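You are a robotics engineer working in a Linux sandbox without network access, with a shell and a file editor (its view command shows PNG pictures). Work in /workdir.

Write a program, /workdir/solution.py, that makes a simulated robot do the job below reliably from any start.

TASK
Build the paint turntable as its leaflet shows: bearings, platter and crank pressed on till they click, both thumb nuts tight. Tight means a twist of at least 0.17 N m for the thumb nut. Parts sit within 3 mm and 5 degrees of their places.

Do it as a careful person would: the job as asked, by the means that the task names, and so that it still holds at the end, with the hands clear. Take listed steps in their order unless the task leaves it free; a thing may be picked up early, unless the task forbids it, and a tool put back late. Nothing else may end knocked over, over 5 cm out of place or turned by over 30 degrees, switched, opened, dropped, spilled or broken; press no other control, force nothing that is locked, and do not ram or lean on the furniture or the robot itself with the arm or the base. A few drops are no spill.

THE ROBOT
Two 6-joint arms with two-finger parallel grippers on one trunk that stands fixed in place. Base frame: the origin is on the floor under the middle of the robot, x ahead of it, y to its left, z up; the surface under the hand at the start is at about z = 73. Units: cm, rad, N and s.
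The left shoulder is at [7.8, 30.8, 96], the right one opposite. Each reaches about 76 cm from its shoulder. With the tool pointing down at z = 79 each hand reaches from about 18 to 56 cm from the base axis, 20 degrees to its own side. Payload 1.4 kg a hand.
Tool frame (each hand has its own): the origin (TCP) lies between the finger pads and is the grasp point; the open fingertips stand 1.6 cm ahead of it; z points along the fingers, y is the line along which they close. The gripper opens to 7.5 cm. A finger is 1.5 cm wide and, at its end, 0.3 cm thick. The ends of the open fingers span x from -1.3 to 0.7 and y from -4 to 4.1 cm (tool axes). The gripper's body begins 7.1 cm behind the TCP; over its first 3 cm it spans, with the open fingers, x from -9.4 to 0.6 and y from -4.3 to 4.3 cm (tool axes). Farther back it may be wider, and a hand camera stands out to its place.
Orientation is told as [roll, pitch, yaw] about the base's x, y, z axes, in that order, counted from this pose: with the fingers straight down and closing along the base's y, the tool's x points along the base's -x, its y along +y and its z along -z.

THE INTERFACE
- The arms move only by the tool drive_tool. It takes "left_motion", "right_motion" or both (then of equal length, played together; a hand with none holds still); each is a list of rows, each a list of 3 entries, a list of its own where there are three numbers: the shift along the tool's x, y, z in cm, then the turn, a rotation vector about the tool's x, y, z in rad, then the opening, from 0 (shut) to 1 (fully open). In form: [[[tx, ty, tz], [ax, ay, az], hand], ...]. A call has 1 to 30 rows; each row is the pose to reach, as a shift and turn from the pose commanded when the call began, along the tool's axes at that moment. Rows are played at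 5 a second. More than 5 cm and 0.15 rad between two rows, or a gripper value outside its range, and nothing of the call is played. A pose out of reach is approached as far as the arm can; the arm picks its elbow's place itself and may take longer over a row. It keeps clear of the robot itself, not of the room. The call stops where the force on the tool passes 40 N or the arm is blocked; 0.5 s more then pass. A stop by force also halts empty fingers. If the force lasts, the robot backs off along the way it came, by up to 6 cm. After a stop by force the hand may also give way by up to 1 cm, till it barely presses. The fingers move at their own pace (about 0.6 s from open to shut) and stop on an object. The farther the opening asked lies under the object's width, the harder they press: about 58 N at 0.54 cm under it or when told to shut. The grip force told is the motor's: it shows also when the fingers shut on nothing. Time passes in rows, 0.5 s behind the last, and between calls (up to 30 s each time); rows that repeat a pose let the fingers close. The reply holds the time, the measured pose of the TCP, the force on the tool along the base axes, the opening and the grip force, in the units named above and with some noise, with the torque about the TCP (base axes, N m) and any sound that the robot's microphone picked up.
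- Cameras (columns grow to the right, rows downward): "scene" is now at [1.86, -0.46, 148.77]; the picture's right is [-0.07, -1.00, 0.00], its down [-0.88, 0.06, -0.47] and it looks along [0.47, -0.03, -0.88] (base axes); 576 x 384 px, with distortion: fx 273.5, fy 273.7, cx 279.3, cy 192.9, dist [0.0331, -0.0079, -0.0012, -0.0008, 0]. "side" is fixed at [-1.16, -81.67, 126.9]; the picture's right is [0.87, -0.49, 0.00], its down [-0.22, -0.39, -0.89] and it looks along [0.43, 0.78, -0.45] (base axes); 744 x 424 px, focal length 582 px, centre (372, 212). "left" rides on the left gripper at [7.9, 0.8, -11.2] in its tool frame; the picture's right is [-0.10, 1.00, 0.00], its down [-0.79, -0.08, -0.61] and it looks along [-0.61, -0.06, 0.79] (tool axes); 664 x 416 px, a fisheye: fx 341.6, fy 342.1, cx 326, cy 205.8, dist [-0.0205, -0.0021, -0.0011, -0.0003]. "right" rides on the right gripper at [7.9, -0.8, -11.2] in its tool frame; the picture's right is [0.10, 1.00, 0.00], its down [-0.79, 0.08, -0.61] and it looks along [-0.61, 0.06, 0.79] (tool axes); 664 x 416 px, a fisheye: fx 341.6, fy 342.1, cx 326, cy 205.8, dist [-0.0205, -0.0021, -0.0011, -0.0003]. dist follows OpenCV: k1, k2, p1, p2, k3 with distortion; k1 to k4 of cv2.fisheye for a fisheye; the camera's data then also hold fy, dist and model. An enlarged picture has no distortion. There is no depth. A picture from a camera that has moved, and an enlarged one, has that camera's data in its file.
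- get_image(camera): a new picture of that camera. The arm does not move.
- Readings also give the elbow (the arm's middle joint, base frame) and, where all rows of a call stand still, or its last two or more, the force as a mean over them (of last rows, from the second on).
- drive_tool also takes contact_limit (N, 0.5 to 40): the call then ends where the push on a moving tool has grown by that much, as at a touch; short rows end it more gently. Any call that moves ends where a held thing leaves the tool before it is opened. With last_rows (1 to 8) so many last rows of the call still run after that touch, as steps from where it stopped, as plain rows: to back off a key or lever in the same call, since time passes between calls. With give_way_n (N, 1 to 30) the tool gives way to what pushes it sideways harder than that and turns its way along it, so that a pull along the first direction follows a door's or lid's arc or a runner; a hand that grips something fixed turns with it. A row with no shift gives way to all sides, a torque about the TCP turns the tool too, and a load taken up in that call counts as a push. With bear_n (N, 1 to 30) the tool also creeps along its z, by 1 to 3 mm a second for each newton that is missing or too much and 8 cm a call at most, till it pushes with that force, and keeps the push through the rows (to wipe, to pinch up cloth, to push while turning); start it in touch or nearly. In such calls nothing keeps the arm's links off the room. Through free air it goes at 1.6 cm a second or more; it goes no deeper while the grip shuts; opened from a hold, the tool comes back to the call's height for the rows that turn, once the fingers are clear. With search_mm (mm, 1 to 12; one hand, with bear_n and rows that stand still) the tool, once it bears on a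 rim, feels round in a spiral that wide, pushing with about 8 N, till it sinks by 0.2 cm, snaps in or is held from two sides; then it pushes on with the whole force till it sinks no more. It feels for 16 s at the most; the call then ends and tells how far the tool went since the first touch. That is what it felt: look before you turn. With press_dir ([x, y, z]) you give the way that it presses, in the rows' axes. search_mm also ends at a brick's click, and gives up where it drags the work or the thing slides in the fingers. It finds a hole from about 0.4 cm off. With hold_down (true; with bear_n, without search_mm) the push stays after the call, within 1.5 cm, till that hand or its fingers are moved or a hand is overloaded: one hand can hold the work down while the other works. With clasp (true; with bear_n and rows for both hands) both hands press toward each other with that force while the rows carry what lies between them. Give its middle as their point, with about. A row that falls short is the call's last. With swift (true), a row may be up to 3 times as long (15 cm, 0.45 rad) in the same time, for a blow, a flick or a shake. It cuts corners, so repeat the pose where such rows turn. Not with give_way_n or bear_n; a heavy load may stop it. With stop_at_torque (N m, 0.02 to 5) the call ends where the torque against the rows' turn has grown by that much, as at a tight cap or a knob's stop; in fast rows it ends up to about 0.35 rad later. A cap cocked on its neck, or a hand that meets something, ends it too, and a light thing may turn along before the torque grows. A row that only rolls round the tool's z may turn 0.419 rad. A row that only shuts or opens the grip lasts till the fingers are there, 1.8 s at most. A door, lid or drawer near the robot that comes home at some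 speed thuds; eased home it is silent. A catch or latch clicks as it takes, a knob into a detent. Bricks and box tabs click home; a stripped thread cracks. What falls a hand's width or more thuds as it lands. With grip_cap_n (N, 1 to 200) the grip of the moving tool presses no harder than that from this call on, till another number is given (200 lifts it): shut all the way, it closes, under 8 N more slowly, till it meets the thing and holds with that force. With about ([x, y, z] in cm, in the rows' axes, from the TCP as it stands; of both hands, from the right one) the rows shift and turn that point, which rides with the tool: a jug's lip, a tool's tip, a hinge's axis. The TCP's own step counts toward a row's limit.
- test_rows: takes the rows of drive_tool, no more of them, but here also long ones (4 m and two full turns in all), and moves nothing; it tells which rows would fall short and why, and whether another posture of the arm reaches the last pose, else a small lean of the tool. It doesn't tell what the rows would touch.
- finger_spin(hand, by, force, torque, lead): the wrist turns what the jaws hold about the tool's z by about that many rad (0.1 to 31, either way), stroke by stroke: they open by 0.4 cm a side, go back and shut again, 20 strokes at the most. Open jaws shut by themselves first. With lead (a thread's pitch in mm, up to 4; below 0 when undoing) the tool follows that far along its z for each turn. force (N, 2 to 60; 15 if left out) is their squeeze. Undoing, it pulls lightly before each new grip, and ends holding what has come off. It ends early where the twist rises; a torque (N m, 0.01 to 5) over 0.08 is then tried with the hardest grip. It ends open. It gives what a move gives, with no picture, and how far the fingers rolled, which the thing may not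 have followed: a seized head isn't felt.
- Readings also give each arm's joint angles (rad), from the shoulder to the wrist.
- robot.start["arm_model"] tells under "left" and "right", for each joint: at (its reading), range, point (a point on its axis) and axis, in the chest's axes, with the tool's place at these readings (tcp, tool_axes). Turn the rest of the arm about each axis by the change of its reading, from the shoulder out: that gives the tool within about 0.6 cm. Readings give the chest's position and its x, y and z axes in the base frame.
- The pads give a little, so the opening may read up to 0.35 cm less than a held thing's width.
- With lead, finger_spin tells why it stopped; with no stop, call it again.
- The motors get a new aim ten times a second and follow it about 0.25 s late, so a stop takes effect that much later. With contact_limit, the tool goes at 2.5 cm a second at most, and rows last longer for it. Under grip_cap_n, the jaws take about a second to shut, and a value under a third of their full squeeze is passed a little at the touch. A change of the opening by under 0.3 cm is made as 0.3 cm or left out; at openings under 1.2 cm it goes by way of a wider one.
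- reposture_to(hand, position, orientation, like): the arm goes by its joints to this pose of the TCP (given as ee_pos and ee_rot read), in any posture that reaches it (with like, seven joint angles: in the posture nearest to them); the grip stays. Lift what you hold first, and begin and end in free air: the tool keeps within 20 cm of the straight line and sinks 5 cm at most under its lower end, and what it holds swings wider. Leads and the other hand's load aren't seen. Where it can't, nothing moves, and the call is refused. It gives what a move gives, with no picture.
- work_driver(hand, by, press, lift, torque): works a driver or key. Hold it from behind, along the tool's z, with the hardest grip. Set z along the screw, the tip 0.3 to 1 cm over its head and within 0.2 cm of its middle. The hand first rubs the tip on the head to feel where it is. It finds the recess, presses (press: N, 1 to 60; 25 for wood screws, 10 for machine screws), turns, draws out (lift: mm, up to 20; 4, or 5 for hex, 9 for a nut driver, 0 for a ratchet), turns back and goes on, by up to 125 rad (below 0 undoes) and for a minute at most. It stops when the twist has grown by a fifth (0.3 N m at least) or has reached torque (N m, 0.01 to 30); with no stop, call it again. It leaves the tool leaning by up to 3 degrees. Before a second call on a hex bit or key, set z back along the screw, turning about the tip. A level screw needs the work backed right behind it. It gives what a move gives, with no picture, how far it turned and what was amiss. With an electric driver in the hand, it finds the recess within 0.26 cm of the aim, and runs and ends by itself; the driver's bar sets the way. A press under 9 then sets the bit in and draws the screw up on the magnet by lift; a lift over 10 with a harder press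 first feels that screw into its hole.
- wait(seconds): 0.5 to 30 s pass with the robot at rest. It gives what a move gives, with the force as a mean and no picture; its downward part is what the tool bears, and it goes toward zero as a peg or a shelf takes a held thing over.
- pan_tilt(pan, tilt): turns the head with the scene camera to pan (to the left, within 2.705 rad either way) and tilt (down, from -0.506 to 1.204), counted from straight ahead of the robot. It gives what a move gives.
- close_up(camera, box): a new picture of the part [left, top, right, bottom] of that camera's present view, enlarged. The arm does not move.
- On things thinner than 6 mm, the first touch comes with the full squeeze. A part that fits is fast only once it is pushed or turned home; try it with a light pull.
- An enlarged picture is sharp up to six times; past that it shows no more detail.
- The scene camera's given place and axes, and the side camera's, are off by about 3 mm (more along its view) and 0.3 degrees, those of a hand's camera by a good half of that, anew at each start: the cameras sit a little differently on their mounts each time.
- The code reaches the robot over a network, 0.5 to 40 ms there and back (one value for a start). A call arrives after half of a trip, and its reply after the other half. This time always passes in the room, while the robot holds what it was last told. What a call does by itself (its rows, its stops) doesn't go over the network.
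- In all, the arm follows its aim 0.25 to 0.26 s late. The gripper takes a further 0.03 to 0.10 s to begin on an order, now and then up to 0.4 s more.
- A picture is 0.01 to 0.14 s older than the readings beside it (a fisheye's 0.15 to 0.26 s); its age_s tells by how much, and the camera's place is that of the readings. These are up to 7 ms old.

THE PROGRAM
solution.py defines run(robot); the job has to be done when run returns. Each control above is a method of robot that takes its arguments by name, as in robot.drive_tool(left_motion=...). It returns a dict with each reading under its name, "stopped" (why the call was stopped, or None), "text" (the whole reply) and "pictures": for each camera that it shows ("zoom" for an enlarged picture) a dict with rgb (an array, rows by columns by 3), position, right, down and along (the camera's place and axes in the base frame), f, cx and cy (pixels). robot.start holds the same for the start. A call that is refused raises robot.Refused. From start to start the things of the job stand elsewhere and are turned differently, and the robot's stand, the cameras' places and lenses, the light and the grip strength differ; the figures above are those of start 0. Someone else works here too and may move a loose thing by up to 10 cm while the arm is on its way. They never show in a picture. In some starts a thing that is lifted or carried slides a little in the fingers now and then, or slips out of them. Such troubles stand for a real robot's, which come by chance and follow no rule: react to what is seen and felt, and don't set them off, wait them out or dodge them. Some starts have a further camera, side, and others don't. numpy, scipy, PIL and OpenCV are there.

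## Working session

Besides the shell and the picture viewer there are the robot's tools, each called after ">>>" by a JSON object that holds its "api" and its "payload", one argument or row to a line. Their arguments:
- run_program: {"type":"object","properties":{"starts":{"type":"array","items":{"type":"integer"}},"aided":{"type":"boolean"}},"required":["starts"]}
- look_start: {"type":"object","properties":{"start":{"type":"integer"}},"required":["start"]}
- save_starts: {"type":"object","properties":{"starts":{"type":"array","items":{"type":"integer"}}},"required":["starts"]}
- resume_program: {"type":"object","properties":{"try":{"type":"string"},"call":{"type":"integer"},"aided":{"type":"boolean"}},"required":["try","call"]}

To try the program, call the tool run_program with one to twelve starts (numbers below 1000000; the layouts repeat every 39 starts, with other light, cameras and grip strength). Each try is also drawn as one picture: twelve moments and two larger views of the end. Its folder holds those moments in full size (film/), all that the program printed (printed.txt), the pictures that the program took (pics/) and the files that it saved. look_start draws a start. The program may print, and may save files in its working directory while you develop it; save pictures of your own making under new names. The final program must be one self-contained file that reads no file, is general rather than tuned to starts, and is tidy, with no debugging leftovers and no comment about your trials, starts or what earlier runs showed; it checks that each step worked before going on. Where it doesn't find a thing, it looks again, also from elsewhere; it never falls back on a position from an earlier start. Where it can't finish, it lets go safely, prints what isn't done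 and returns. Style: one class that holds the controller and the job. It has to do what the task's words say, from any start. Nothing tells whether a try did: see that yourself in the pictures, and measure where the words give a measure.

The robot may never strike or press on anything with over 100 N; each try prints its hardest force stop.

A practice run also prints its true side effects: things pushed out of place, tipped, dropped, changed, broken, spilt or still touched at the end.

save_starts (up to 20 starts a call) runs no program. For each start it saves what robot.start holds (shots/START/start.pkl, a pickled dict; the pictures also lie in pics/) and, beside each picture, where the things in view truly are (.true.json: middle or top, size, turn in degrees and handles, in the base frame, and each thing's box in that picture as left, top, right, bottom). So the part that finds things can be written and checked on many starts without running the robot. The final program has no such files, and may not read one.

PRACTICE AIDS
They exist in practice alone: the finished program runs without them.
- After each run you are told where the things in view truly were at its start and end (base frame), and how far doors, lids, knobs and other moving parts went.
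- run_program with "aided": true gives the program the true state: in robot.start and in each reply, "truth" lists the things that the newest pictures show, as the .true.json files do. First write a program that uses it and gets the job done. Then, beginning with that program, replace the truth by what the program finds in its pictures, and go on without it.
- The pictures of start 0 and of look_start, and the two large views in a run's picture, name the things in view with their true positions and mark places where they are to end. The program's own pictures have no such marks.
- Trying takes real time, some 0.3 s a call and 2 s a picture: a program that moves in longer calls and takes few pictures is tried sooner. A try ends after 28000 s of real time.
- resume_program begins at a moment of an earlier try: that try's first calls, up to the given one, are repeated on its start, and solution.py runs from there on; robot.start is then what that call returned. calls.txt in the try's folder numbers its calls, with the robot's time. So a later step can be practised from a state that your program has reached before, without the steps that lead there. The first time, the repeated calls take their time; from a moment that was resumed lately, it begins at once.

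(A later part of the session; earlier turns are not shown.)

View /workdir/pics/m.png

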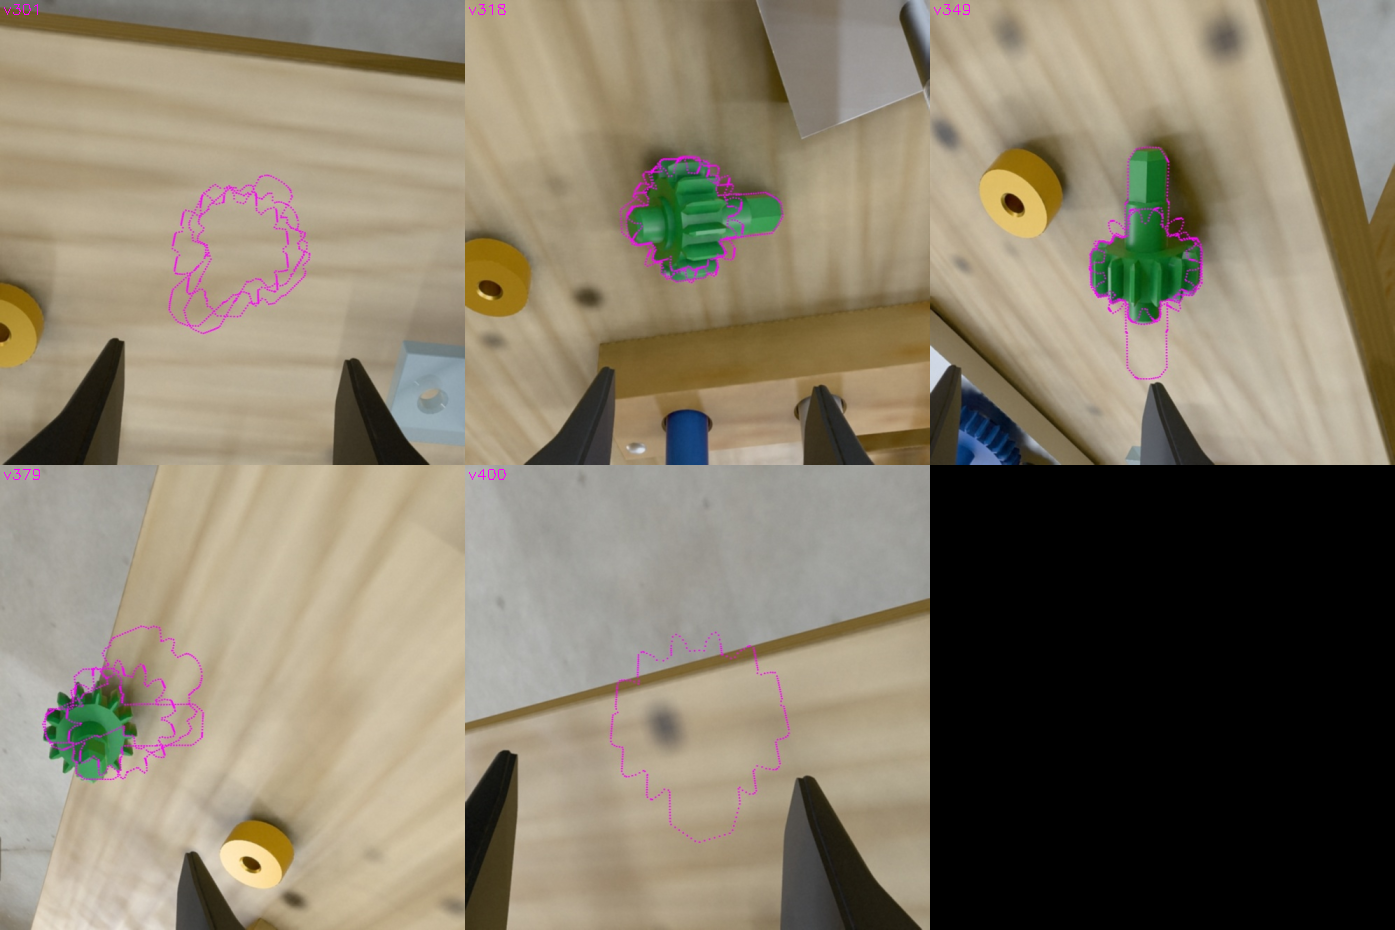

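```bash
cd /workdir && cat src/35_survey.py src/55_looking.py
```

```text
# ---------------------------------------------------------------- finding the kit on the table

CELL, GRID_ORIGIN, GRID_SHAPE = 0.25, np.array([5.0, -75.0]), (340, 520)
WALL = 30.0  # the height given to what stands behind the kit
GRID = np.dstack(np.meshgrid(*map(np.arange, GRID_SHAPE), indexing='ij')) * CELL + GRID_ORIGIN


def disc(radius):
    return cv2.getStructuringElement(cv2.MORPH_ELLIPSE, (2 * round(radius) + 1,) * 2)


def morphed(mask, operation, radius):
    """A grid mask eroded, dilated, opened or closed by a radius in cm."""
    return cv2.morphologyEx(mask.astype(np.uint8), operation, disc(radius / CELL)) > 0


def areas_over(mask, area):
    """The connected areas of a grid mask that are larger than area, with their holes filled."""
    loops = cv2.findContours(mask.astype(np.uint8), cv2.RETR_EXTERNAL, cv2.CHAIN_APPROX_SIMPLE)[0]
    large = [loop for loop in loops if cv2.contourArea(loop) * CELL ** 2 > area]
    return cv2.drawContours(np.zeros(GRID_SHAPE, np.uint8), large, -1, 1, -1) > 0


def from_above(view, image, height):
    """An image as it would appear on the grid if all that it shows lay so high above the table; 0 outside it."""
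    points = apply(inv(view.camera), np.dstack([GRID, np.full(GRID_SHAPE, TABLE + height)]))
    return cv2.remap(image, pixels(view, points).astype(np.float32), None, cv2.INTER_LINEAR)


def against_table(view):
    """How much more yellow, red and dark than the table each pixel is."""
    tones = tone_of(view.image, np.array([YELLOW, RED, DARK]).T)
    above = from_above(view, tones, 0)
    seen = above.any(2)
    nearest = np.argsort(norm((GRID[seen] - [50, -15]) * [1, 0.72], axis=1))[:28000]
    return tones - np.median(above[seen][nearest], axis=0)


def coloured(tones, kind):
    return ((tones > kind.colour[:, 0]) & (tones < kind.colour[:, 1])).all(-1)


def spots(view, tones, kind, allowed, count):
    """The places that stand out most in a part's colour and size, each with the heading of its length."""
    length, width, height = kind.spot
    leading = np.abs(kind.colour.mean(1)).argmax()
    strength = from_above(view, np.sqrt(np.abs(tones[..., leading])) * coloured(tones, kind), height)
    span = np.arange(-int(length / CELL * 0.5 + 6), int(length / CELL * 0.5 + 6) + 1) * CELL
    x, y = np.meshgrid(span, span, indexing='ij')
    headings, responses = np.arange(0, np.pi, 4 * DEG if length > width else np.pi), []
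    for angle in headings:
        along, across = x * np.cos(angle) + y * np.sin(angle), y * np.cos(angle) - x * np.sin(angle)
        beyond = np.maximum(np.abs(along) - length / 2, np.abs(across) - width / 2) if length > width \
            else np.hypot(x, y) - width / 2
        inner, outer = beyond < 0, (beyond > 0.2) & (beyond < 1.2)
        responses.append(cv2.filter2D(strength, -1, inner / inner.sum() - outer / outer.sum()))
    response, found = np.max(responses, 0) * allowed, []
    while len(found) < count and response.max() > 0.06:
        cell = np.unravel_index(response.argmax(), GRID_SHAPE)
        found.append((np.r_[GRID[cell], TABLE + height], headings[np.argmax([each[cell] for each in responses])]))
        response[norm(GRID - GRID[cell], axis=2) < max(0.6 * length, 2)] = 0
    return found


def attitudes(kind, length):
    """Ways in which a part may rest, in groups from likely to unlikely."""
    def around(count, tip, rolls=(0,)):
        return [spin(2 * np.pi * k / count) @ pose(turn=(tip * DEG, 0, 0)) @ spin(roll)
                for k in range(count) for roll in rolls]

    if kind in (BASE, COVER):
        return [[spin(length), spin(length + np.pi)]]
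    if kind is CRANK:
        return [around(24, 90, (-0.12, np.pi + 0.12)) + around(24, 0), around(24, 157, (np.pi / 2,))]
    if kind in GEARS:
        rolls, rim = (0, kind.period / 2), kind.corners[:, 0].max() - 0.45
        on_stub, on_top = np.degrees(np.arctan2([1.03, kind.height - 2.2], rim))
        upright = around(1, 0, np.arange(3) * kind.period / 3)
        return [upright + around(6, on_stub / 2, rolls) + around(12, on_stub, rolls),
                around(16, 90, rolls) + around(16, 180 - on_top, rolls)]
    if kind in (BEARING, SLEEVE):
        return [around(1, 0), around(24, 89) + around(8, 25)]
    return [around(1, 0), around(1, 180), around(24, 90) + around(8, 25) + around(8, 155)]


def cell_of(points):
    """The grid's row and column under each point."""
    cells = np.clip(np.round((points[..., :2] - GRID_ORIGIN) / CELL).astype(int), 0, np.array(GRID_SHAPE) - 1)
    return cells[..., 0], cells[..., 1]


def floor_under(view, point, ground):
    """The level on which a thing stands that would be at this point if it stood on the table."""
    pixel = pixels(view, apply(inv(view.camera), point))
    rises = [rise for rise in np.arange(0.2, 8, 0.2)
             if ground[cell_of(ray_to_level(view, pixel, point[2] + rise))] > rise - 0.1]
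    return TABLE + max(rises, default=0)


def resting(view, kind, turn, point, floor):
    """The pose with this turn that stands on the floor and has its middle in line with point."""
    corners = apply(turn, kind.corners - kind.middle)
    middle = ray_to_level(view, pixels(view, apply(inv(view.camera), point)), floor - corners[:, 2].min())
    return pose(middle) @ turn @ pose(-kind.middle)


def sighting(view, tones, kind, point, length, floor, blockers):
    """The best fit of a part near a point. Its score counts both the outline and the colour inside it."""
    best = None
    for turns in attitudes(kind, length):
        guesses = [resting(view, kind, turn, point, floor) for turn in turns]
        tip = 0.1 if len(turns) > 2 else 0.02
        match = fit(view, guesses, kind.patches, 1.2, [0.8, 0.8, 0.8, tip, tip, 0.1], blockers)
        inside = paint(view, match.place, kind.patches[0].pieces)[0]
        if kind is BEARING:
            inside &= 1 - paint(view, match.place, kind.patches[1].pieces)[0]
        for place, pieces in blockers:
            inside &= 1 - paint(view, place, pieces)[0]
        match.score *= min(1, coloured(tones[inside > 0], kind).sum() / (kind.fill * inside.sum() + 20))
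        if best is None or match.score > best.score + 0.05:
            best = match
        if best.score > max(0.42, kind.least + 0.08) or best.score < 0.1 and kind not in GEARS:
            break
    best.place = resting(view, kind, pose(turn=twist(best.place)[3:]), apply(best.place, kind.middle), floor)
    return best


def table_top(view, tones):
    """Where on the grid a view shows the table, with what stands on it."""
    above = from_above(view, tones, 0)
    pale = morphed(above[..., 0] < -0.15, cv2.MORPH_OPEN, 0.5)
    wood = morphed((np.abs(above) < [0.15, 0.3, 0.7]).all(2) & above.any(2), cv2.MORPH_OPEN, 0.5)
    return morphed(~areas_over(pale, 400), cv2.MORPH_DILATE, 1.5) & morphed(areas_over(wood, 60), cv2.MORPH_DILATE, 4)


def find_kit(view, tones, wanted, known, ground, rest):
    """Fits for as many of the wanted parts as can be seen.

    known holds the (pose, pieces) of things to pass over, ground the heights of what a part may lie on, and rest
    the least height at which the cover lies.
    """
    allowed = table_top(view, tones) & (np.abs(GRID - [46, -5]) < [31, 55]).all(2) & (ground < WALL)
    found, known = [], list(known)
    for kind in wanted:
        hidden = np.zeros(tones.shape[:2], np.uint8)
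        for place, pieces in known:
            paint(view, place, pieces, hidden)
        best = None
        for point, length in spots(view, tones * (1 - cv2.dilate(hidden, disc(2))[..., None]), kind, allowed, 6):
            floor = max(floor_under(view, point, ground), TABLE + rest * (kind is COVER))
            match = sighting(view, tones, kind, point, length, floor, known)
            if match.score > (best.score if best else kind.least):
                best = match
            if best and best.score > kind.least + 0.08:
                break
        if best:
            found.append(SimpleNamespace(kind=kind, place=best.place, seat=None, score=best.score))
            known.append((best.place, kind.pieces))
    return found


def clutter_map(view, tones, known):
    """The height of all else on the table, as far as one view bounds it, and where the table is bare."""
    yellow, red, dark = np.moveaxis(cv2.GaussianBlur(tones, (0, 0), 1.5), 2, 0)
    parts = np.zeros(tones.shape[:2], np.uint8)
    for place, pieces in known:
        paint(view, place, pieces, parts)
    others = cv2.dilate(parts, disc(7)) == 0
    tall = ((yellow < -0.16) | (red > 0.3)) & others
    odd = tall | ((yellow + 2 * red > 0.24) | (dark > 0.7)) & others

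    def at(mask, height):
        return from_above(view, mask.astype(np.float32), height) > 0.4

    bare = areas_over(at(~odd, 0), 1000) & at(~odd, 0)
    depth = np.cumsum(bare, 0) * CELL
    standing = depth > 3
    for height in (0, 1.5):
        solid = morphed(morphed(at(odd, height) & (depth > 3), cv2.MORPH_OPEN, 0.25), cv2.MORPH_CLOSE, 0.75)
        solid |= at(~others, height) & morphed(solid, cv2.MORPH_CLOSE, 3.5)
        standing &= areas_over(solid, 5)
    heights = 1.7 * standing.astype(np.float32)
    for height in range(3, 11):
        standing &= at(tall, height)
        heights[standing] = height + 0.2
    heights[morphed(heights > 7, cv2.MORPH_DILATE, 4.5) & (heights > 0) & (heights < 3)] = 3
    wall = morphed(areas_over(at(tall, 0), 200) & (depth > 20), cv2.MORPH_OPEN, 2)
    heights[np.cumsum(wall, 0) > 0] = WALL
    return heights, bare

    # ------------------------------------------------------------ looking

    def look(self, arm, point, radius):
        """An enlarged picture from the hand's camera of what lies within radius of a point."""
        self.settle(arm)
        lens, camera = self.lenses[arm.name], self.tool_of(arm) @ arm.mount
        ray = apply(inv(camera), point)
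        middle = [lens['cx'], lens['cy']] + lens['f'] * np.arctan2(norm(ray[:2]), ray[2]) * ray[:2] / norm(ray[:2])
        size = np.array(lens['rgb'].shape[1::-1])
        half = int(np.clip(lens['f'] * np.arctan2(radius, norm(ray)), 56, 195))
        middle = np.clip(middle, half, size - half).astype(int)
        reply = self.robot.close_up(camera=arm.name, box=[int(edge) for edge in (*(middle - half), *(middle + half))])
        self.listen(reply)
        return make_view(reply['pictures']['zoom'], camera)

    def own_fingers(self, arm):
        return [(self.tool_of(arm), fingers(arm.width) + PALM[:1])]

    def fitted(self, *kinds):
        return [part for part in self.parts if part.seat is not None and part.kind in (kinds or KIT)]

    def loose(self, *kinds):
        return [part for part in self.parts if part.seat is None and part.kind in (kinds or KIT)]

    def assembly(self, gears=(), without=None):
        """The patches of the base and of what is fitted to it, each with what may hide it; of the gears only these."""
        covered = self.fitted(COVER)
        shown = [(part, each) for part in self.fitted(BEARING, SLEEVE, NUT) + list(gears)
                 for each in part.kind.patches[:2]]
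        if covered:
            shown.append((covered[0], COVER.patches[0]))
            shown += [(gear, SHAFT_ENDS[GEARS.index(gear.kind)]) for gear in self.fitted(*GEARS)]
        areas = [(part, [apply(part.seat, piece) for piece in each.pieces], each.tone)
                 for part, each in shown if part is not without]
        areas += [(None, each.pieces, each.tone) for each in BASE.patches[:2]]
        for x, post in zip(STUDS, POSTS):
            sleeved = any(sleeve.seat[0, 3] == x for sleeve in self.fitted(SLEEVE))
            areas.append((POSTS, [np.maximum(post, [-np.inf, -np.inf, 2.8 if covered else 2 * sleeved])], ANY))
        solids = [(part, apply(part.seat, piece)) for part in self.fitted() for piece in part.kind.bulk]
        solids += [(POSTS, post) for post in POSTS]
        patches = []
        for owner, pieces, tone in areas:
            height = np.vstack(pieces)[:, 2].min() + (0.1 if owner is None else 0.9)
            higher = [solid for part, solid in solids if part is not owner and solid[:, 2].max() > height]
            patches.append(patch(pieces, tone, higher))
        return patches

    def set_base(self, place):
        self.base.place = level(place)
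        self.base.place[2, 3] = TABLE + 1.6
        for part in self.fitted():
            part.place = self.base.place @ part.seat

    def scene_view(self, pan, tilt):
        """A sharp picture of the table from the head, with both arms out of the way."""
        self.park(self.arms)
        self.take_readings(self.robot.pan_tilt(pan=pan, tilt=tilt))
        x, y = int(self.lenses['scene']['cx']), int(self.lenses['scene']['cy'])
        boxes = [[x + left, y + top, x + left + 150, y + top + 100] for top in (-97, -3) for left in (-210, -75, 60)]
        return mosaic([self.robot.close_up(camera='scene', box=box)['pictures']['zoom'] for box in boxes])

    def missing(self):
        """The parts of the kit whose places are not known."""
        wanted = list(KIT)
        for part in [self.base] * bool(self.base) + self.parts:
            wanted.remove(part.kind)
        return wanted

    def collect(self, view, tones, on_base=False, decoys=()):
        """Adds the missing parts that a view shows on the table, or on the base as well; decoys are passed over."""
        work = [part for part in [self.base, *self.fitted()] if part]
        known = solids_of([*decoys, *self.loose()])
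        known += solids_of(self.fitted(*self.missing())) + [(self.base.place, POSTS)] if on_base else solids_of(work)
        barred = (self.clutter >= WALL) | areas_over(self.clutter >= 3, 60)
        ground = raised(WALL * barred, self.fixtures + solids_of(work) * on_base)
        for part in find_kit(view, tones, self.missing(), known, ground, 0 if self.fixtures else 1.2):
            if part.kind is BASE:
                self.base = part
                self.set_base(part.place)
            else:
                self.parts.append(part)

    def survey(self, head=HEAD_POSES[0]):
        """Finds the base, the loose parts and the clutter anew."""
        view = self.scene_view(*head)
        tones = against_table(view)
        if self.base:
            turns = [self.base.place @ spin(turn) for turn in np.arange(-10, 11) * 3 * DEG]
            match = fit(view, turns, self.assembly(), 11, [1, 1, 0.1, 0.003, 0.003, 0.04])
            moved = norm(apply(match.place, PLATE[0]) - apply(self.base.place, PLATE[0]), axis=1).max()
            if match.score > BASE.least and moved > 1.2:
                self.set_base(match.place)
        self.parts = self.fitted()
        decoys = [part for k, part in enumerate(self.absent)
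                  if sum(norm((part.place - other.place)[:2, 3]) < 1 for other in self.absent[:k]) > 1]
        self.collect(view, tones, decoys=decoys)
        if not self.base:
            raise Setback('the base is not in sight')
        self.clutter, self.bare = clutter_map(view, tones, solids_of([self.base, *self.parts]))

    def view_from_above(self, arm, centre, swing=0.0, tip=0.0):
        """Takes the hand's camera to where it overlooks a point. Returns whether the arm can do that."""
        bearing, ray = np.arctan2(*(centre - arm.points[0])[1::-1]), np.array([-np.sin(0.35), 0, np.cos(0.35)])
        choices = np.array([(distance, tilt, share) for distance in (25, 29, 34, 40, 48)
                            for tilt in np.arange(6) * 0.15 for share in (1, 0.6, 0.3)])
        tools = np.array([tool_pose(centre, bearing + swing * share, tilt) @ pose(-arm.mount[:3, 3] - distance * ray)
                          for distance, tilt, share in choices])
        angles, room = solve_joints(arm, tools, offset=arm.offset)
        distances, heights = gaps(self.obstacles(), tools, hand_points(7.5))
        costs = choices[:, 0] / 10 + 2 * np.abs(choices[:, 1] - tip) - 2 * choices[:, 2]
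        costs[(room < 0.1) | (heights.min(1) < 8.5) | (distances.min(1) < 3)] = np.inf
        costs[platform_gaps(arm, angles, hand_points(7.5)) < 1] = np.inf
        if np.isfinite(costs.min()):
            self.travel(arm, angles[costs.argmin()], 7.5)
        return np.isfinite(costs.min())

    def calibrate(self, arm):
        """Finds the camera's seat from the fingers, and the joints' offsets from several views of the base."""
        prior, seen = self.base.place, []
        for swing, tip in ((0, 0), (-0.8, 0.15), (0, 0.55), (0.8, 0.15)):
            if not self.view_from_above(arm, prior[:3, 3], swing, tip):
                continue
            if not seen:
                view, tool = self.look(arm, self.tool_of(arm)[:3, 3], 5.5), self.tool_of(arm)
                match = fit(view, [tool], [patch(fingers(arm.width), DARK)], 0.6, [0.2, 0.2, 0.2, 0.003, 0.003, 0.003])
                if match.score > 0.35:
                    arm.mount = inv(match.place) @ tool @ arm.mount
            view = self.look(arm, prior[:3, 3], 14)
            turns = (0,) if seen else (0, -0.05, 0.05, -0.1, 0.1)
            match = fit(view, [self.base.place @ spin(turn) for turn in turns], self.assembly(), 4,
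                        [2, 2, 2, 0.06, 0.06, 0.06], self.own_fingers(arm))
            if match.score > 0.29:
                seen.append((arm.read.copy(), inv(self.tool_of(arm)) @ match.place))
                arm.offset, place = joint_offsets(arm, seen, prior)
                self.set_base(place)
        if len(seen) < 2:
            raise Setback(f'the {arm.name} camera does not find the base')
        arm.origin += prior[:3, 3] - place[:3, 3]
        self.set_base(pose(prior[:3, 3] - place[:3, 3]) @ place)
```

```bash
cd /workdir && cat src/25_parts.py src/40_planning.py
```

```text
# ---------------------------------------------------------------- the kit; each part's origin is the middle of its foot

def gear_pieces(teeth, hexagon):
    pitch = teeth / 10
    tooth = np.array([[pitch + x, side * y, z] for side in (1, -1) for x, y, zs in (
        (-0.28, 0.12, (1.135, 2.02)), (-0.02, 0.133, (1.135, 2.02)), (0.18, 0.043, (1.135, 2.02)),
        (0.095, 0.015, (0.985, 2.17)), (-0.28, 0.025, (0.985, 2.17))) for z in zs])
    pieces = [turned((0.39, 0), (0.49, 0.1), (0.49, 1)), turned((pitch - 0.24, 0.985), (pitch - 0.24, 2.17))]
    if hexagon:
        pieces += [turned((0.59, 2.17), (0.59, 3.35)), turned((0.58, 3.35), (0.58, 4.41), (0.36, 4.68), corners=6)]
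    else:
        pieces += [turned((0.59, 2.17), (0.59, 3.15), (0.42, 3.37))]
    return pieces + [apply(spin(2 * np.pi * k / teeth), tooth) for k in range(teeth)]


def kind(name, pieces, patches, spot, colour, least, period=0.0, bulk=None, fill=0.7):
    """A sort of part.

    spot is the length, width and height of the area that shows it up, colour its ranges of yellow, red and dark
    against the table, least the lowest score of a fit that counts as a find, period the turn after which it
    looks the same (0 if it is round), and fill the least share of its outline that has its colour.
    """
    corners = np.vstack(pieces)
    return SimpleNamespace(name=name, pieces=pieces, patches=patches, spot=spot, colour=np.array(colour), least=least,
                           period=period, bulk=bulk or pieces, fill=fill, corners=corners, height=corners[:, 2].max(),
                           middle=(corners.min(0) + corners.max(0)) / 2)


def gear_kind(name, teeth, hexagon, tone, colour):
    pieces = gear_pieces(teeth, hexagon)
    bulk = [turned((teeth / 10 + 0.2, 1), (teeth / 10 + 0.2, 2.17)), turned((0.6, 0), (0.6, 4.68 if hexagon else 3.37))]
    return kind(name, pieces, [patch(pieces, tone)], (teeth / 5, teeth / 5, 1.6), colour, 0.36, 2 * np.pi / teeth, bulk)


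POCKETS, STUDS = (-4.265, 0.39, 3.83), (-9.48, 9.48)
GREY, BRASS = [(-0.5, -0.15), (-0.2, 0), (-0.6, 0.15)], [(0.2, 3), (-0.1, 0.32), (-0.5, 1.2)]
PLATE = [block((-11.25, 11.25), (-3, 3), (-1.6, 0))]
POSTS = [turned((0.285, 0), (0.285, 3.82), (0.185, 3.92), x=x, corners=16) for x in STUDS]
BASE = kind('base', PLATE + POSTS,
            [patch([PLATE[0][1::2]], PALE, POSTS), patch([ring(1.42, 0, x) for x in POCKETS], ANY, POSTS),
             patch(POSTS, ANY)],
            (22.5, 6, 1.6), GREY, 0.25, 2 * np.pi)
RACE = [turned((1.23, 0), (1.3, 0.07), (1.3, 0.73), (1.23, 0.8))]
BEARING = kind('bearing', RACE,
               [patch([ring(1.112, 0.8)], RED, facing=1), patch([ring(0.727, 0.8)], -RED, facing=1), patch(RACE, ANY)],
               (2.3, 2.3, 0.8), [(-0.3, 0.6), (0.2, 2), (-0.3, 1)], 0.3)
GEARS = [gear_kind('blue gear', 26, True, BLUE, [(-3, -0.6), (-2, -0.2), (-0.2, 2)]),
         gear_kind('yellow gear', 20, False, YELLOW, [(0.35, 3), (-0.15, 0.2), (-0.5, 1.2)]),
         gear_kind('green gear', 14, True, GREEN, [(-0.45, 1.2), (-3, -0.4), (0, 2)])]
TUBE = [turned((0.76, 0), (0.8, 0.04), (0.8, 1.96), (0.76, 2))]
SLEEVE = kind('sleeve', TUBE, [patch(TUBE, DARK), patch([ring(0.45, 2)], DARK, facing=1)], (1.8, 1.8, 1.2),
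              [(-0.7, 0.9), (-0.3, 0.16), (0.45, 3)], 0.5)
PANE = [block((-10.65, 10.65), (-1.59, 1.59), (0, 0.8))]
BORES = [[ring(0.645, z, x) for x in POCKETS] + [ring(0.34, z, x) for x in STUDS] for z in (0.19, 0.66)]
COVER = kind('cover', PANE,
             [patch(PANE, BLUE), patch(BORES[0], -BLUE, within=BORES[1]), patch(BORES[1], -BLUE, within=BORES[0])],
             (21.3, 3.4, 1.8), [(-0.6, -0.13), (-0.4, -0.1), (-0.4, 0.4)], 0.28, 2 * np.pi)
KNOB = [turned((1.12, 0.34), (1.2, 0.42), (1.2, 1.32), (1.12, 1.4)), turned((0.74, 0), (0.74, 0.34))]
NUT = kind('thumb nut', KNOB,
           [patch(KNOB, YELLOW), patch([ring(0.41, 1.4)], ANY, facing=1), patch([ring(1.16, 1.37)], ANY, facing=1),
            patch([ring(0.41, 0)], ANY, facing=-1), patch([ring(0.72, 0)], ANY, facing=-1)],
           (2.5, 2.5, 0.9), BRASS, 0.44, fill=0.35)
DISC = [turned((2.73, 1.2), (2.8, 1.27), (2.8, 2.04), (2.74, 2.1)), turned((1.21, 0), (1.24, 0.03), (1.24, 1.2))]
PLATTER = kind('platter', DISC, [patch(DISC, ANY), patch([ring(2.74, 2.1)], PALE - DARK, facing=1),
                                 patch([ring(2.445, 2.1)], DARK, facing=1), patch([ring(2.35, 2.1)], -DARK, facing=1)],
               (5.6, 5.6, 1.8), GREY, 0.24)
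LEVER = [turned((0.94, 0), (1, 0.06), (1, 1.54), (0.94, 1.6)),
         np.vstack([block((0.5, 3.46), (-0.58, 0.58), (0, 0.8)), block((0.5, 3.46), (-0.64, 0.64), (0.06, 0.74))])]
HANDLE = [turned((0.63, 0.8), (0.63, 2.82), (0.45, 3), x=2.8)]
CRANK = kind('crank', LEVER + HANDLE, [patch(LEVER, RED, HANDLE), patch(HANDLE, DARK, LEVER)],
             (4, 4, 1), [(-0.2, 1.3), (0.5, 3), (0, 2)], 0.52, 2 * np.pi)
# The crank can be gripped along these of its axes, at these middles and with these widths.
CRANK_SPANS = [(0, (1.23, 0, 0.8), 4.46), (1, (0, 0, 0.8), 2), (2, (0, 0, 0.8), 1.6),
               (2, (2.8, 0, 1.5), 3), (0, (2.8, 0, 2.3), 1.26)]
CLICKING, KEYED = (BEARING, PLATTER, CRANK), (PLATTER, CRANK)
KIT = [BASE, COVER, *GEARS, PLATTER, CRANK, BEARING, BEARING, BEARING, SLEEVE, SLEEVE, NUT, NUT]

# How each part is gripped: the lowest height for the fingertips, the width between the pads, the places along the
# part's x, the headings of the hand (all for a round grip), and the lean from which the part still settles on its foot.
for kinds, floor, width, places, headings, settles in (
        ([BEARING], 0.22, 2.6, [0], None, 45), (GEARS, 2.5, 1.18, [0], None, 45), ([SLEEVE], 0.7, 1.6, [0], None, 22),
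        ([COVER], 0.05, 3.2, [0, -2, 2, -4, 4], [0, np.pi], 30), ([NUT], 0.45, 2.4, [0], None, 28),
        ([PLATTER], 1.1, 5.6, [0], None, 25), ([CRANK], 0.35, 4.46, [1.23], [np.pi / 2, -np.pi / 2], 27)):
    for each in kinds:
        each.hold = SimpleNamespace(floor=floor, width=width, places=places, headings=headings, settles=settles * DEG)

# The leaflet: each part with its place along the base, and the heights of its foot when seated and at first touch.
LEAFLET = ([(BEARING, x, -0.5, -0.07) for x in POCKETS] + [(gear, x, -0.5, 0.22) for gear, x in zip(GEARS, POCKETS)]
           + [(SLEEVE, x, 0, 3.8) for x in STUDS] + [(COVER, 0, 2, 3.95)] + [(NUT, x, 2.8, 3.9) for x in STUDS]
           + [(PLATTER, POCKETS[0], 2.95, 4.1), (CRANK, POCKETS[2], 2.95, 4.1)])
HEXAGON_END = [turned((0.55, 3.3), (0.55, 4.41), (0.33, 4.68), corners=16)]
SHAFT_ENDS = [patch(HEXAGON_END, BLUE), patch([ring(0.59, 3.2)], YELLOW), patch(HEXAGON_END, GREEN)]
COVER_REST = [block((-8, 8), (-2.8, 2.8), (-1.2, 0.3))]


# ---------------------------------------------------------------- room for the hand

MARGINS = np.array([0, 0.25, 0.5, 0.75, 1.0, 1.5, 2.0, 3.0])
HOVER = 5.5
TILTS = np.array([-25, -16, -8, 0, 8, 16, 24, 32, 40, 46]) * DEG
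TIPS = np.array([[x, y, 1.6] for x in (-0.55, 0.62) for y in (-0.5, 0.5)])


def solids_of(parts):
    return [(part.place, part.kind.bulk) for part in parts]


def raised(heights, things):
    """A height map with the (pose, pieces) of things added."""
    heights = heights.copy()
    for place, pieces in things:
        for piece in pieces:
            corners = apply(place, piece)
            cells = cv2.convexHull(np.round((corners[:, 1::-1] - GRID_ORIGIN[::-1]) / CELL * 16).astype(np.int32))
            mask = cv2.fillConvexPoly(np.zeros(GRID_SHAPE, np.uint8), cells, 1, cv2.LINE_8, 4) > 0
            heights[mask] = np.maximum(heights[mask], corners[:, 2].max() - TABLE)
    return heights


def widened(heights):
    """A height map grown by each of the margins; the bare table does not count."""
    heights = np.where(heights > 0, heights, -9).astype(np.float32)
    return np.dstack([cv2.dilate(heights, disc(margin / CELL)) for margin in MARGINS])


def gaps(obstacles, tools, points):
    """For each tool pose, the distance of each of the hand's points from the obstacles, and its height."""
    points = carried(tools, points)
    heights = points[..., 2] - TABLE
    rows, columns = cell_of(points)
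    near = heights < obstacles[rows, columns, -1] + MARGINS[-1]
    above = np.maximum(heights[near][:, None] - obstacles[rows[near], columns[near]], 0)
    distances = np.full(heights.shape, MARGINS[-1])
    distances[near] = np.minimum(np.hypot(above, MARGINS).min(1), MARGINS[-1])
    return distances, heights


def out_of_sight(obstacles, point, eyes):
    """For each of the eyes, whether something on the table hides a point from it."""
    rays = point + np.linspace(0.12, 0.8, 24)[:, None, None] * (eyes - point)
    return (obstacles[(*cell_of(rays), 0)] > rays[..., 2] - TABLE).any(0)


def in_front(thing, point, eye):
    """Whether a thing lies on the eye's side of a point."""
    corners = thing.kind.corners
    nearest = np.clip(apply(inv(thing.place), point), corners.min(0), corners.max(0))
    return (apply(thing.place, 0.95 * nearest + 0.05 * thing.kind.middle) - point) @ (eye - point) > 0


def platform_gaps(arm, angles, points):
    """For each set of readings, how much more room the hand has from the robot's platform than the robot demands."""
    beyond = (carried(forward(arm, angles)[0], points) - arm.origin)[..., ::2] - PLATFORM_EDGE
    distances = norm(np.maximum(beyond, 0), axis=2) + np.minimum(beyond.max(2), 0)
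    return (distances - np.where(points[:, 0] > 2, 1.1, 1.7)).min(1) - arm.berth


def off_table(tools, width, part=None):
    """Tool poses raised as far as needed to keep the fingertips off the table, whose height a part on it tells best."""
    table = min(apply(part.place, part.kind.corners)[:, 2].min(), TABLE + 0.3) if part else TABLE
    tools = np.array(tools).reshape(-1, 4, 4)
    lowest = (tools[:, 2, :3] @ (TIPS * [1, width, 1]).T).min(1) + tools[:, 2, 3]
    tools[:, 2, 3] += np.maximum(table + 0.22 - lowest, 0)
    return tools


def rate(arm, tools, opening, obstacles):
    """The cost of each tool pose (infinite if the arm can't take it and rise from it) and its joint angles."""
    costs, angles = np.full(len(tools), np.inf), np.zeros((len(tools), 6))
    wrists = tools[:, :3, 3] - 24 * tools[:, :3, 2] - 4.4 * tools[:, :3, 0]
    chosen = np.flatnonzero((tools[:, 2, 2] < -0.3) & (norm(wrists[:, :2] - arm.points[0, :2], axis=1) < 58))
    if len(chosen):
        angles[chosen], room = solve_joints(arm, tools[chosen], offset=arm.offset)
        chosen, room = chosen[room > 0.05], room[room > 0.05]
    if len(chosen):
        above, room_above = solve_joints(arm, pose(HOVER * UP) @ tools[chosen], angles[chosen], arm.offset)
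        points = hand_points(opening)
        spare = np.minimum(*(platform_gaps(arm, each, points[points[:, 2] < -2]) for each in (angles[chosen], above)))
        room = np.minimum(room, room_above + 0.03)
        distances, heights = gaps(obstacles, tools[chosen], points)
        distances = np.where(points[:, 2] < 0.6, np.minimum(distances, np.maximum(heights, 0)), distances)
        nearest = distances.min(1)
        costs[chosen] = (0.5 * np.exp(-distances / 0.22).sum(1) + 6 * np.exp(-nearest / 0.3) + 40 * (nearest < 0.1)
                         + 4 * np.exp(-room / 0.08) + 4 * np.exp((0.5 - above[:, 2]) / 0.2) + 5 * np.exp(-spare / 0.6)
                         + np.where((room > 0.05) & (spare > -0.2), 0, np.inf))
    return costs, angles


def grip_pose(kind, place, heading, tilt):
    """The tool's pose in a part's frame, with the pads on the part and the fingertips no lower than it allows."""
    drop = max((TIPS - PAD) @ [np.sin(tilt), 0, np.cos(tilt)])
    return tool_pose((place, 0, kind.hold.floor + drop), heading, tilt) @ pose(-PAD)


def upright_tilt(grips):
    """The tool's tilt at which a part that has this pose in the tool's frame stands most upright."""
    return np.arctan2(-grips[..., 0, 2], -grips[..., 2, 2])


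def least_lean(grips):
    """The least lean with which a part in this grip can be set down on the table."""
    tilts = np.clip(upright_tilt(grips), -24 * DEG, 42 * DEG)
    return np.arccos(np.clip(-grips[..., 0, 2] * np.sin(tilts) - grips[..., 2, 2] * np.cos(tilts), -1, 1))


def overturned(part):
    return lean(part.place) > part.kind.hold.settles + 5 * DEG


def upside_down(part):
    return lean(part.place) > 150 * DEG


def opening_for(width):
    return min(width + 1.8, 7.5)


def standing_grips(part):
    """Groups of (tool poses, width, opening, cost) for the grips in which a part is put on its seat.

    If there is room, the fingers open wider than a gear's teeth, so that they cannot tip it over.
    """
    kind, width = part.kind, part.kind.hold.width
    holds = np.array([grip_pose(kind, place, heading, tilt) for place in kind.hold.places
                      for heading in kind.hold.headings or np.arange(24) * 15 * DEG for tilt in TILTS])
    tools = (part.place if kind.hold.headings else swung(part.place)) @ holds
    openings = [(opening_for(2 * kind.corners[:, 0].max() - 0.5), 0), (opening_for(width), 5)] if kind in GEARS \
        else [(opening_for(width), 0)]
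    return [] if overturned(part) else [(tools, width, opening, cost) for opening, cost in openings]


def lying_grips(part):
    """Groups of (tool poses, width, opening, cost) for grips across a part that does not stand."""
    kind, axes, rolls = part.kind, part.place[:3, :3].T, [0]
    if lean(part.place) < 12 * DEG:
        return []
    if kind is CRANK:
        spans = [([axes[axis]], middle, width) for axis, middle, width in CRANK_SPANS if abs(axes[axis, 2]) < 0.3]
    elif kind is COVER:
        spans = [([line], (0, 0, 0.4), width) for line, width in zip(axes[1:], (3.2, 0.8)) if abs(line[2]) < 0.3]
    else:
        radii = norm(kind.corners[:, :2], axis=1)
        lines = ring(1, 0, corners=24)[:12] if abs(axes[2, 2]) > 0.98 else [np.cross(UP, axes[2])]
        spans = [(lines, (0, 0, kind.corners[radii > radii.max() - 0.02, 2].mean()), 2 * radii.max())]
        rolls = [0] if len(lines) > 1 else [0, -0.2, 0.2, -0.4, 0.4]
    return [(np.array([pose(apply(part.place, middle), roll * axes[2])
                       @ tool_pose((0, 0, 0), np.arctan2(line[1], line[0]) + side, tilt) @ pose(0.2 * UP - PAD)
                       for line in lines for side in (-np.pi / 2, np.pi / 2) for tilt in np.arange(-28, 57, 4) * DEG]),
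             width, opening_for(width), 8 * abs(roll) + 8 * (kind is CRANK and width < 1.5))
            for lines, middle, width in spans for roll in rolls]


def runs_into(part, tools, opening):
    """For each tool pose, whether the open fingers would run into the part that they are to take."""
    points = hand_points(opening)
    points = points[points[:, 2] > -2.5]
    points = np.hstack([carried(inv(part.place) @ lifted(tools, height), points) for height in (0, 0.7)])
    faces = [ConvexHull(piece).equations for piece in part.kind.bulk]
    return np.any([((points @ each[:, :3].T + each[:, 3]).max(2) < 0.15).any(1) for each in faces], 0)


def moved_with(kind, tool, old, new):
    """A tool pose that follows a part from its old pose to its new one, but not a round part's turn about its axis."""
    if kind.hold.headings:
        return new @ inv(old) @ tool
    return pose(new[:3, 3], np.cross(old[:3, 2], new[:3, 2])) @ pose(-old[:3, 3]) @ tool


def squared(kind, grip, pivot):
    """A part's pose in the tool's frame once the pads have centred its pivot and turned it flat against them."""
    if kind.hold.headings:
        across = grip[:3, np.abs(grip[1, :3]).argmax()]
        across = across * np.sign(across[1])
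    else:
        across, pivot = np.array([0, 1, 0]) - grip[1, 2] * grip[:3, 2], pivot * UP
    pivot = apply(grip, pivot)
    return pose(pivot * [1, 0, 1], np.cross(across / norm(across), [0, 1, 0])) @ pose(-pivot) @ grip


def sits(step, local):
    """Whether a part with this pose on the base is at its place, or started there if it has yet to be driven home."""
    allowance = step.entry - step.seat[2, 3] - 0.1 if step.kind in (NUT, *CLICKING) else 0.25
    return local is not None and abs(local[2, 3] - step.seat[2, 3]) < allowance and lean(local) < 0.1


def tight(twists):
    """Whether these readings of a nut's twist, good to about 0.06 N m each, bear out the 0.17 N m that is asked."""
    second, highest = sorted([0, 0, *twists])[-2:]
    return highest > 0.27 or second > 0.2
```

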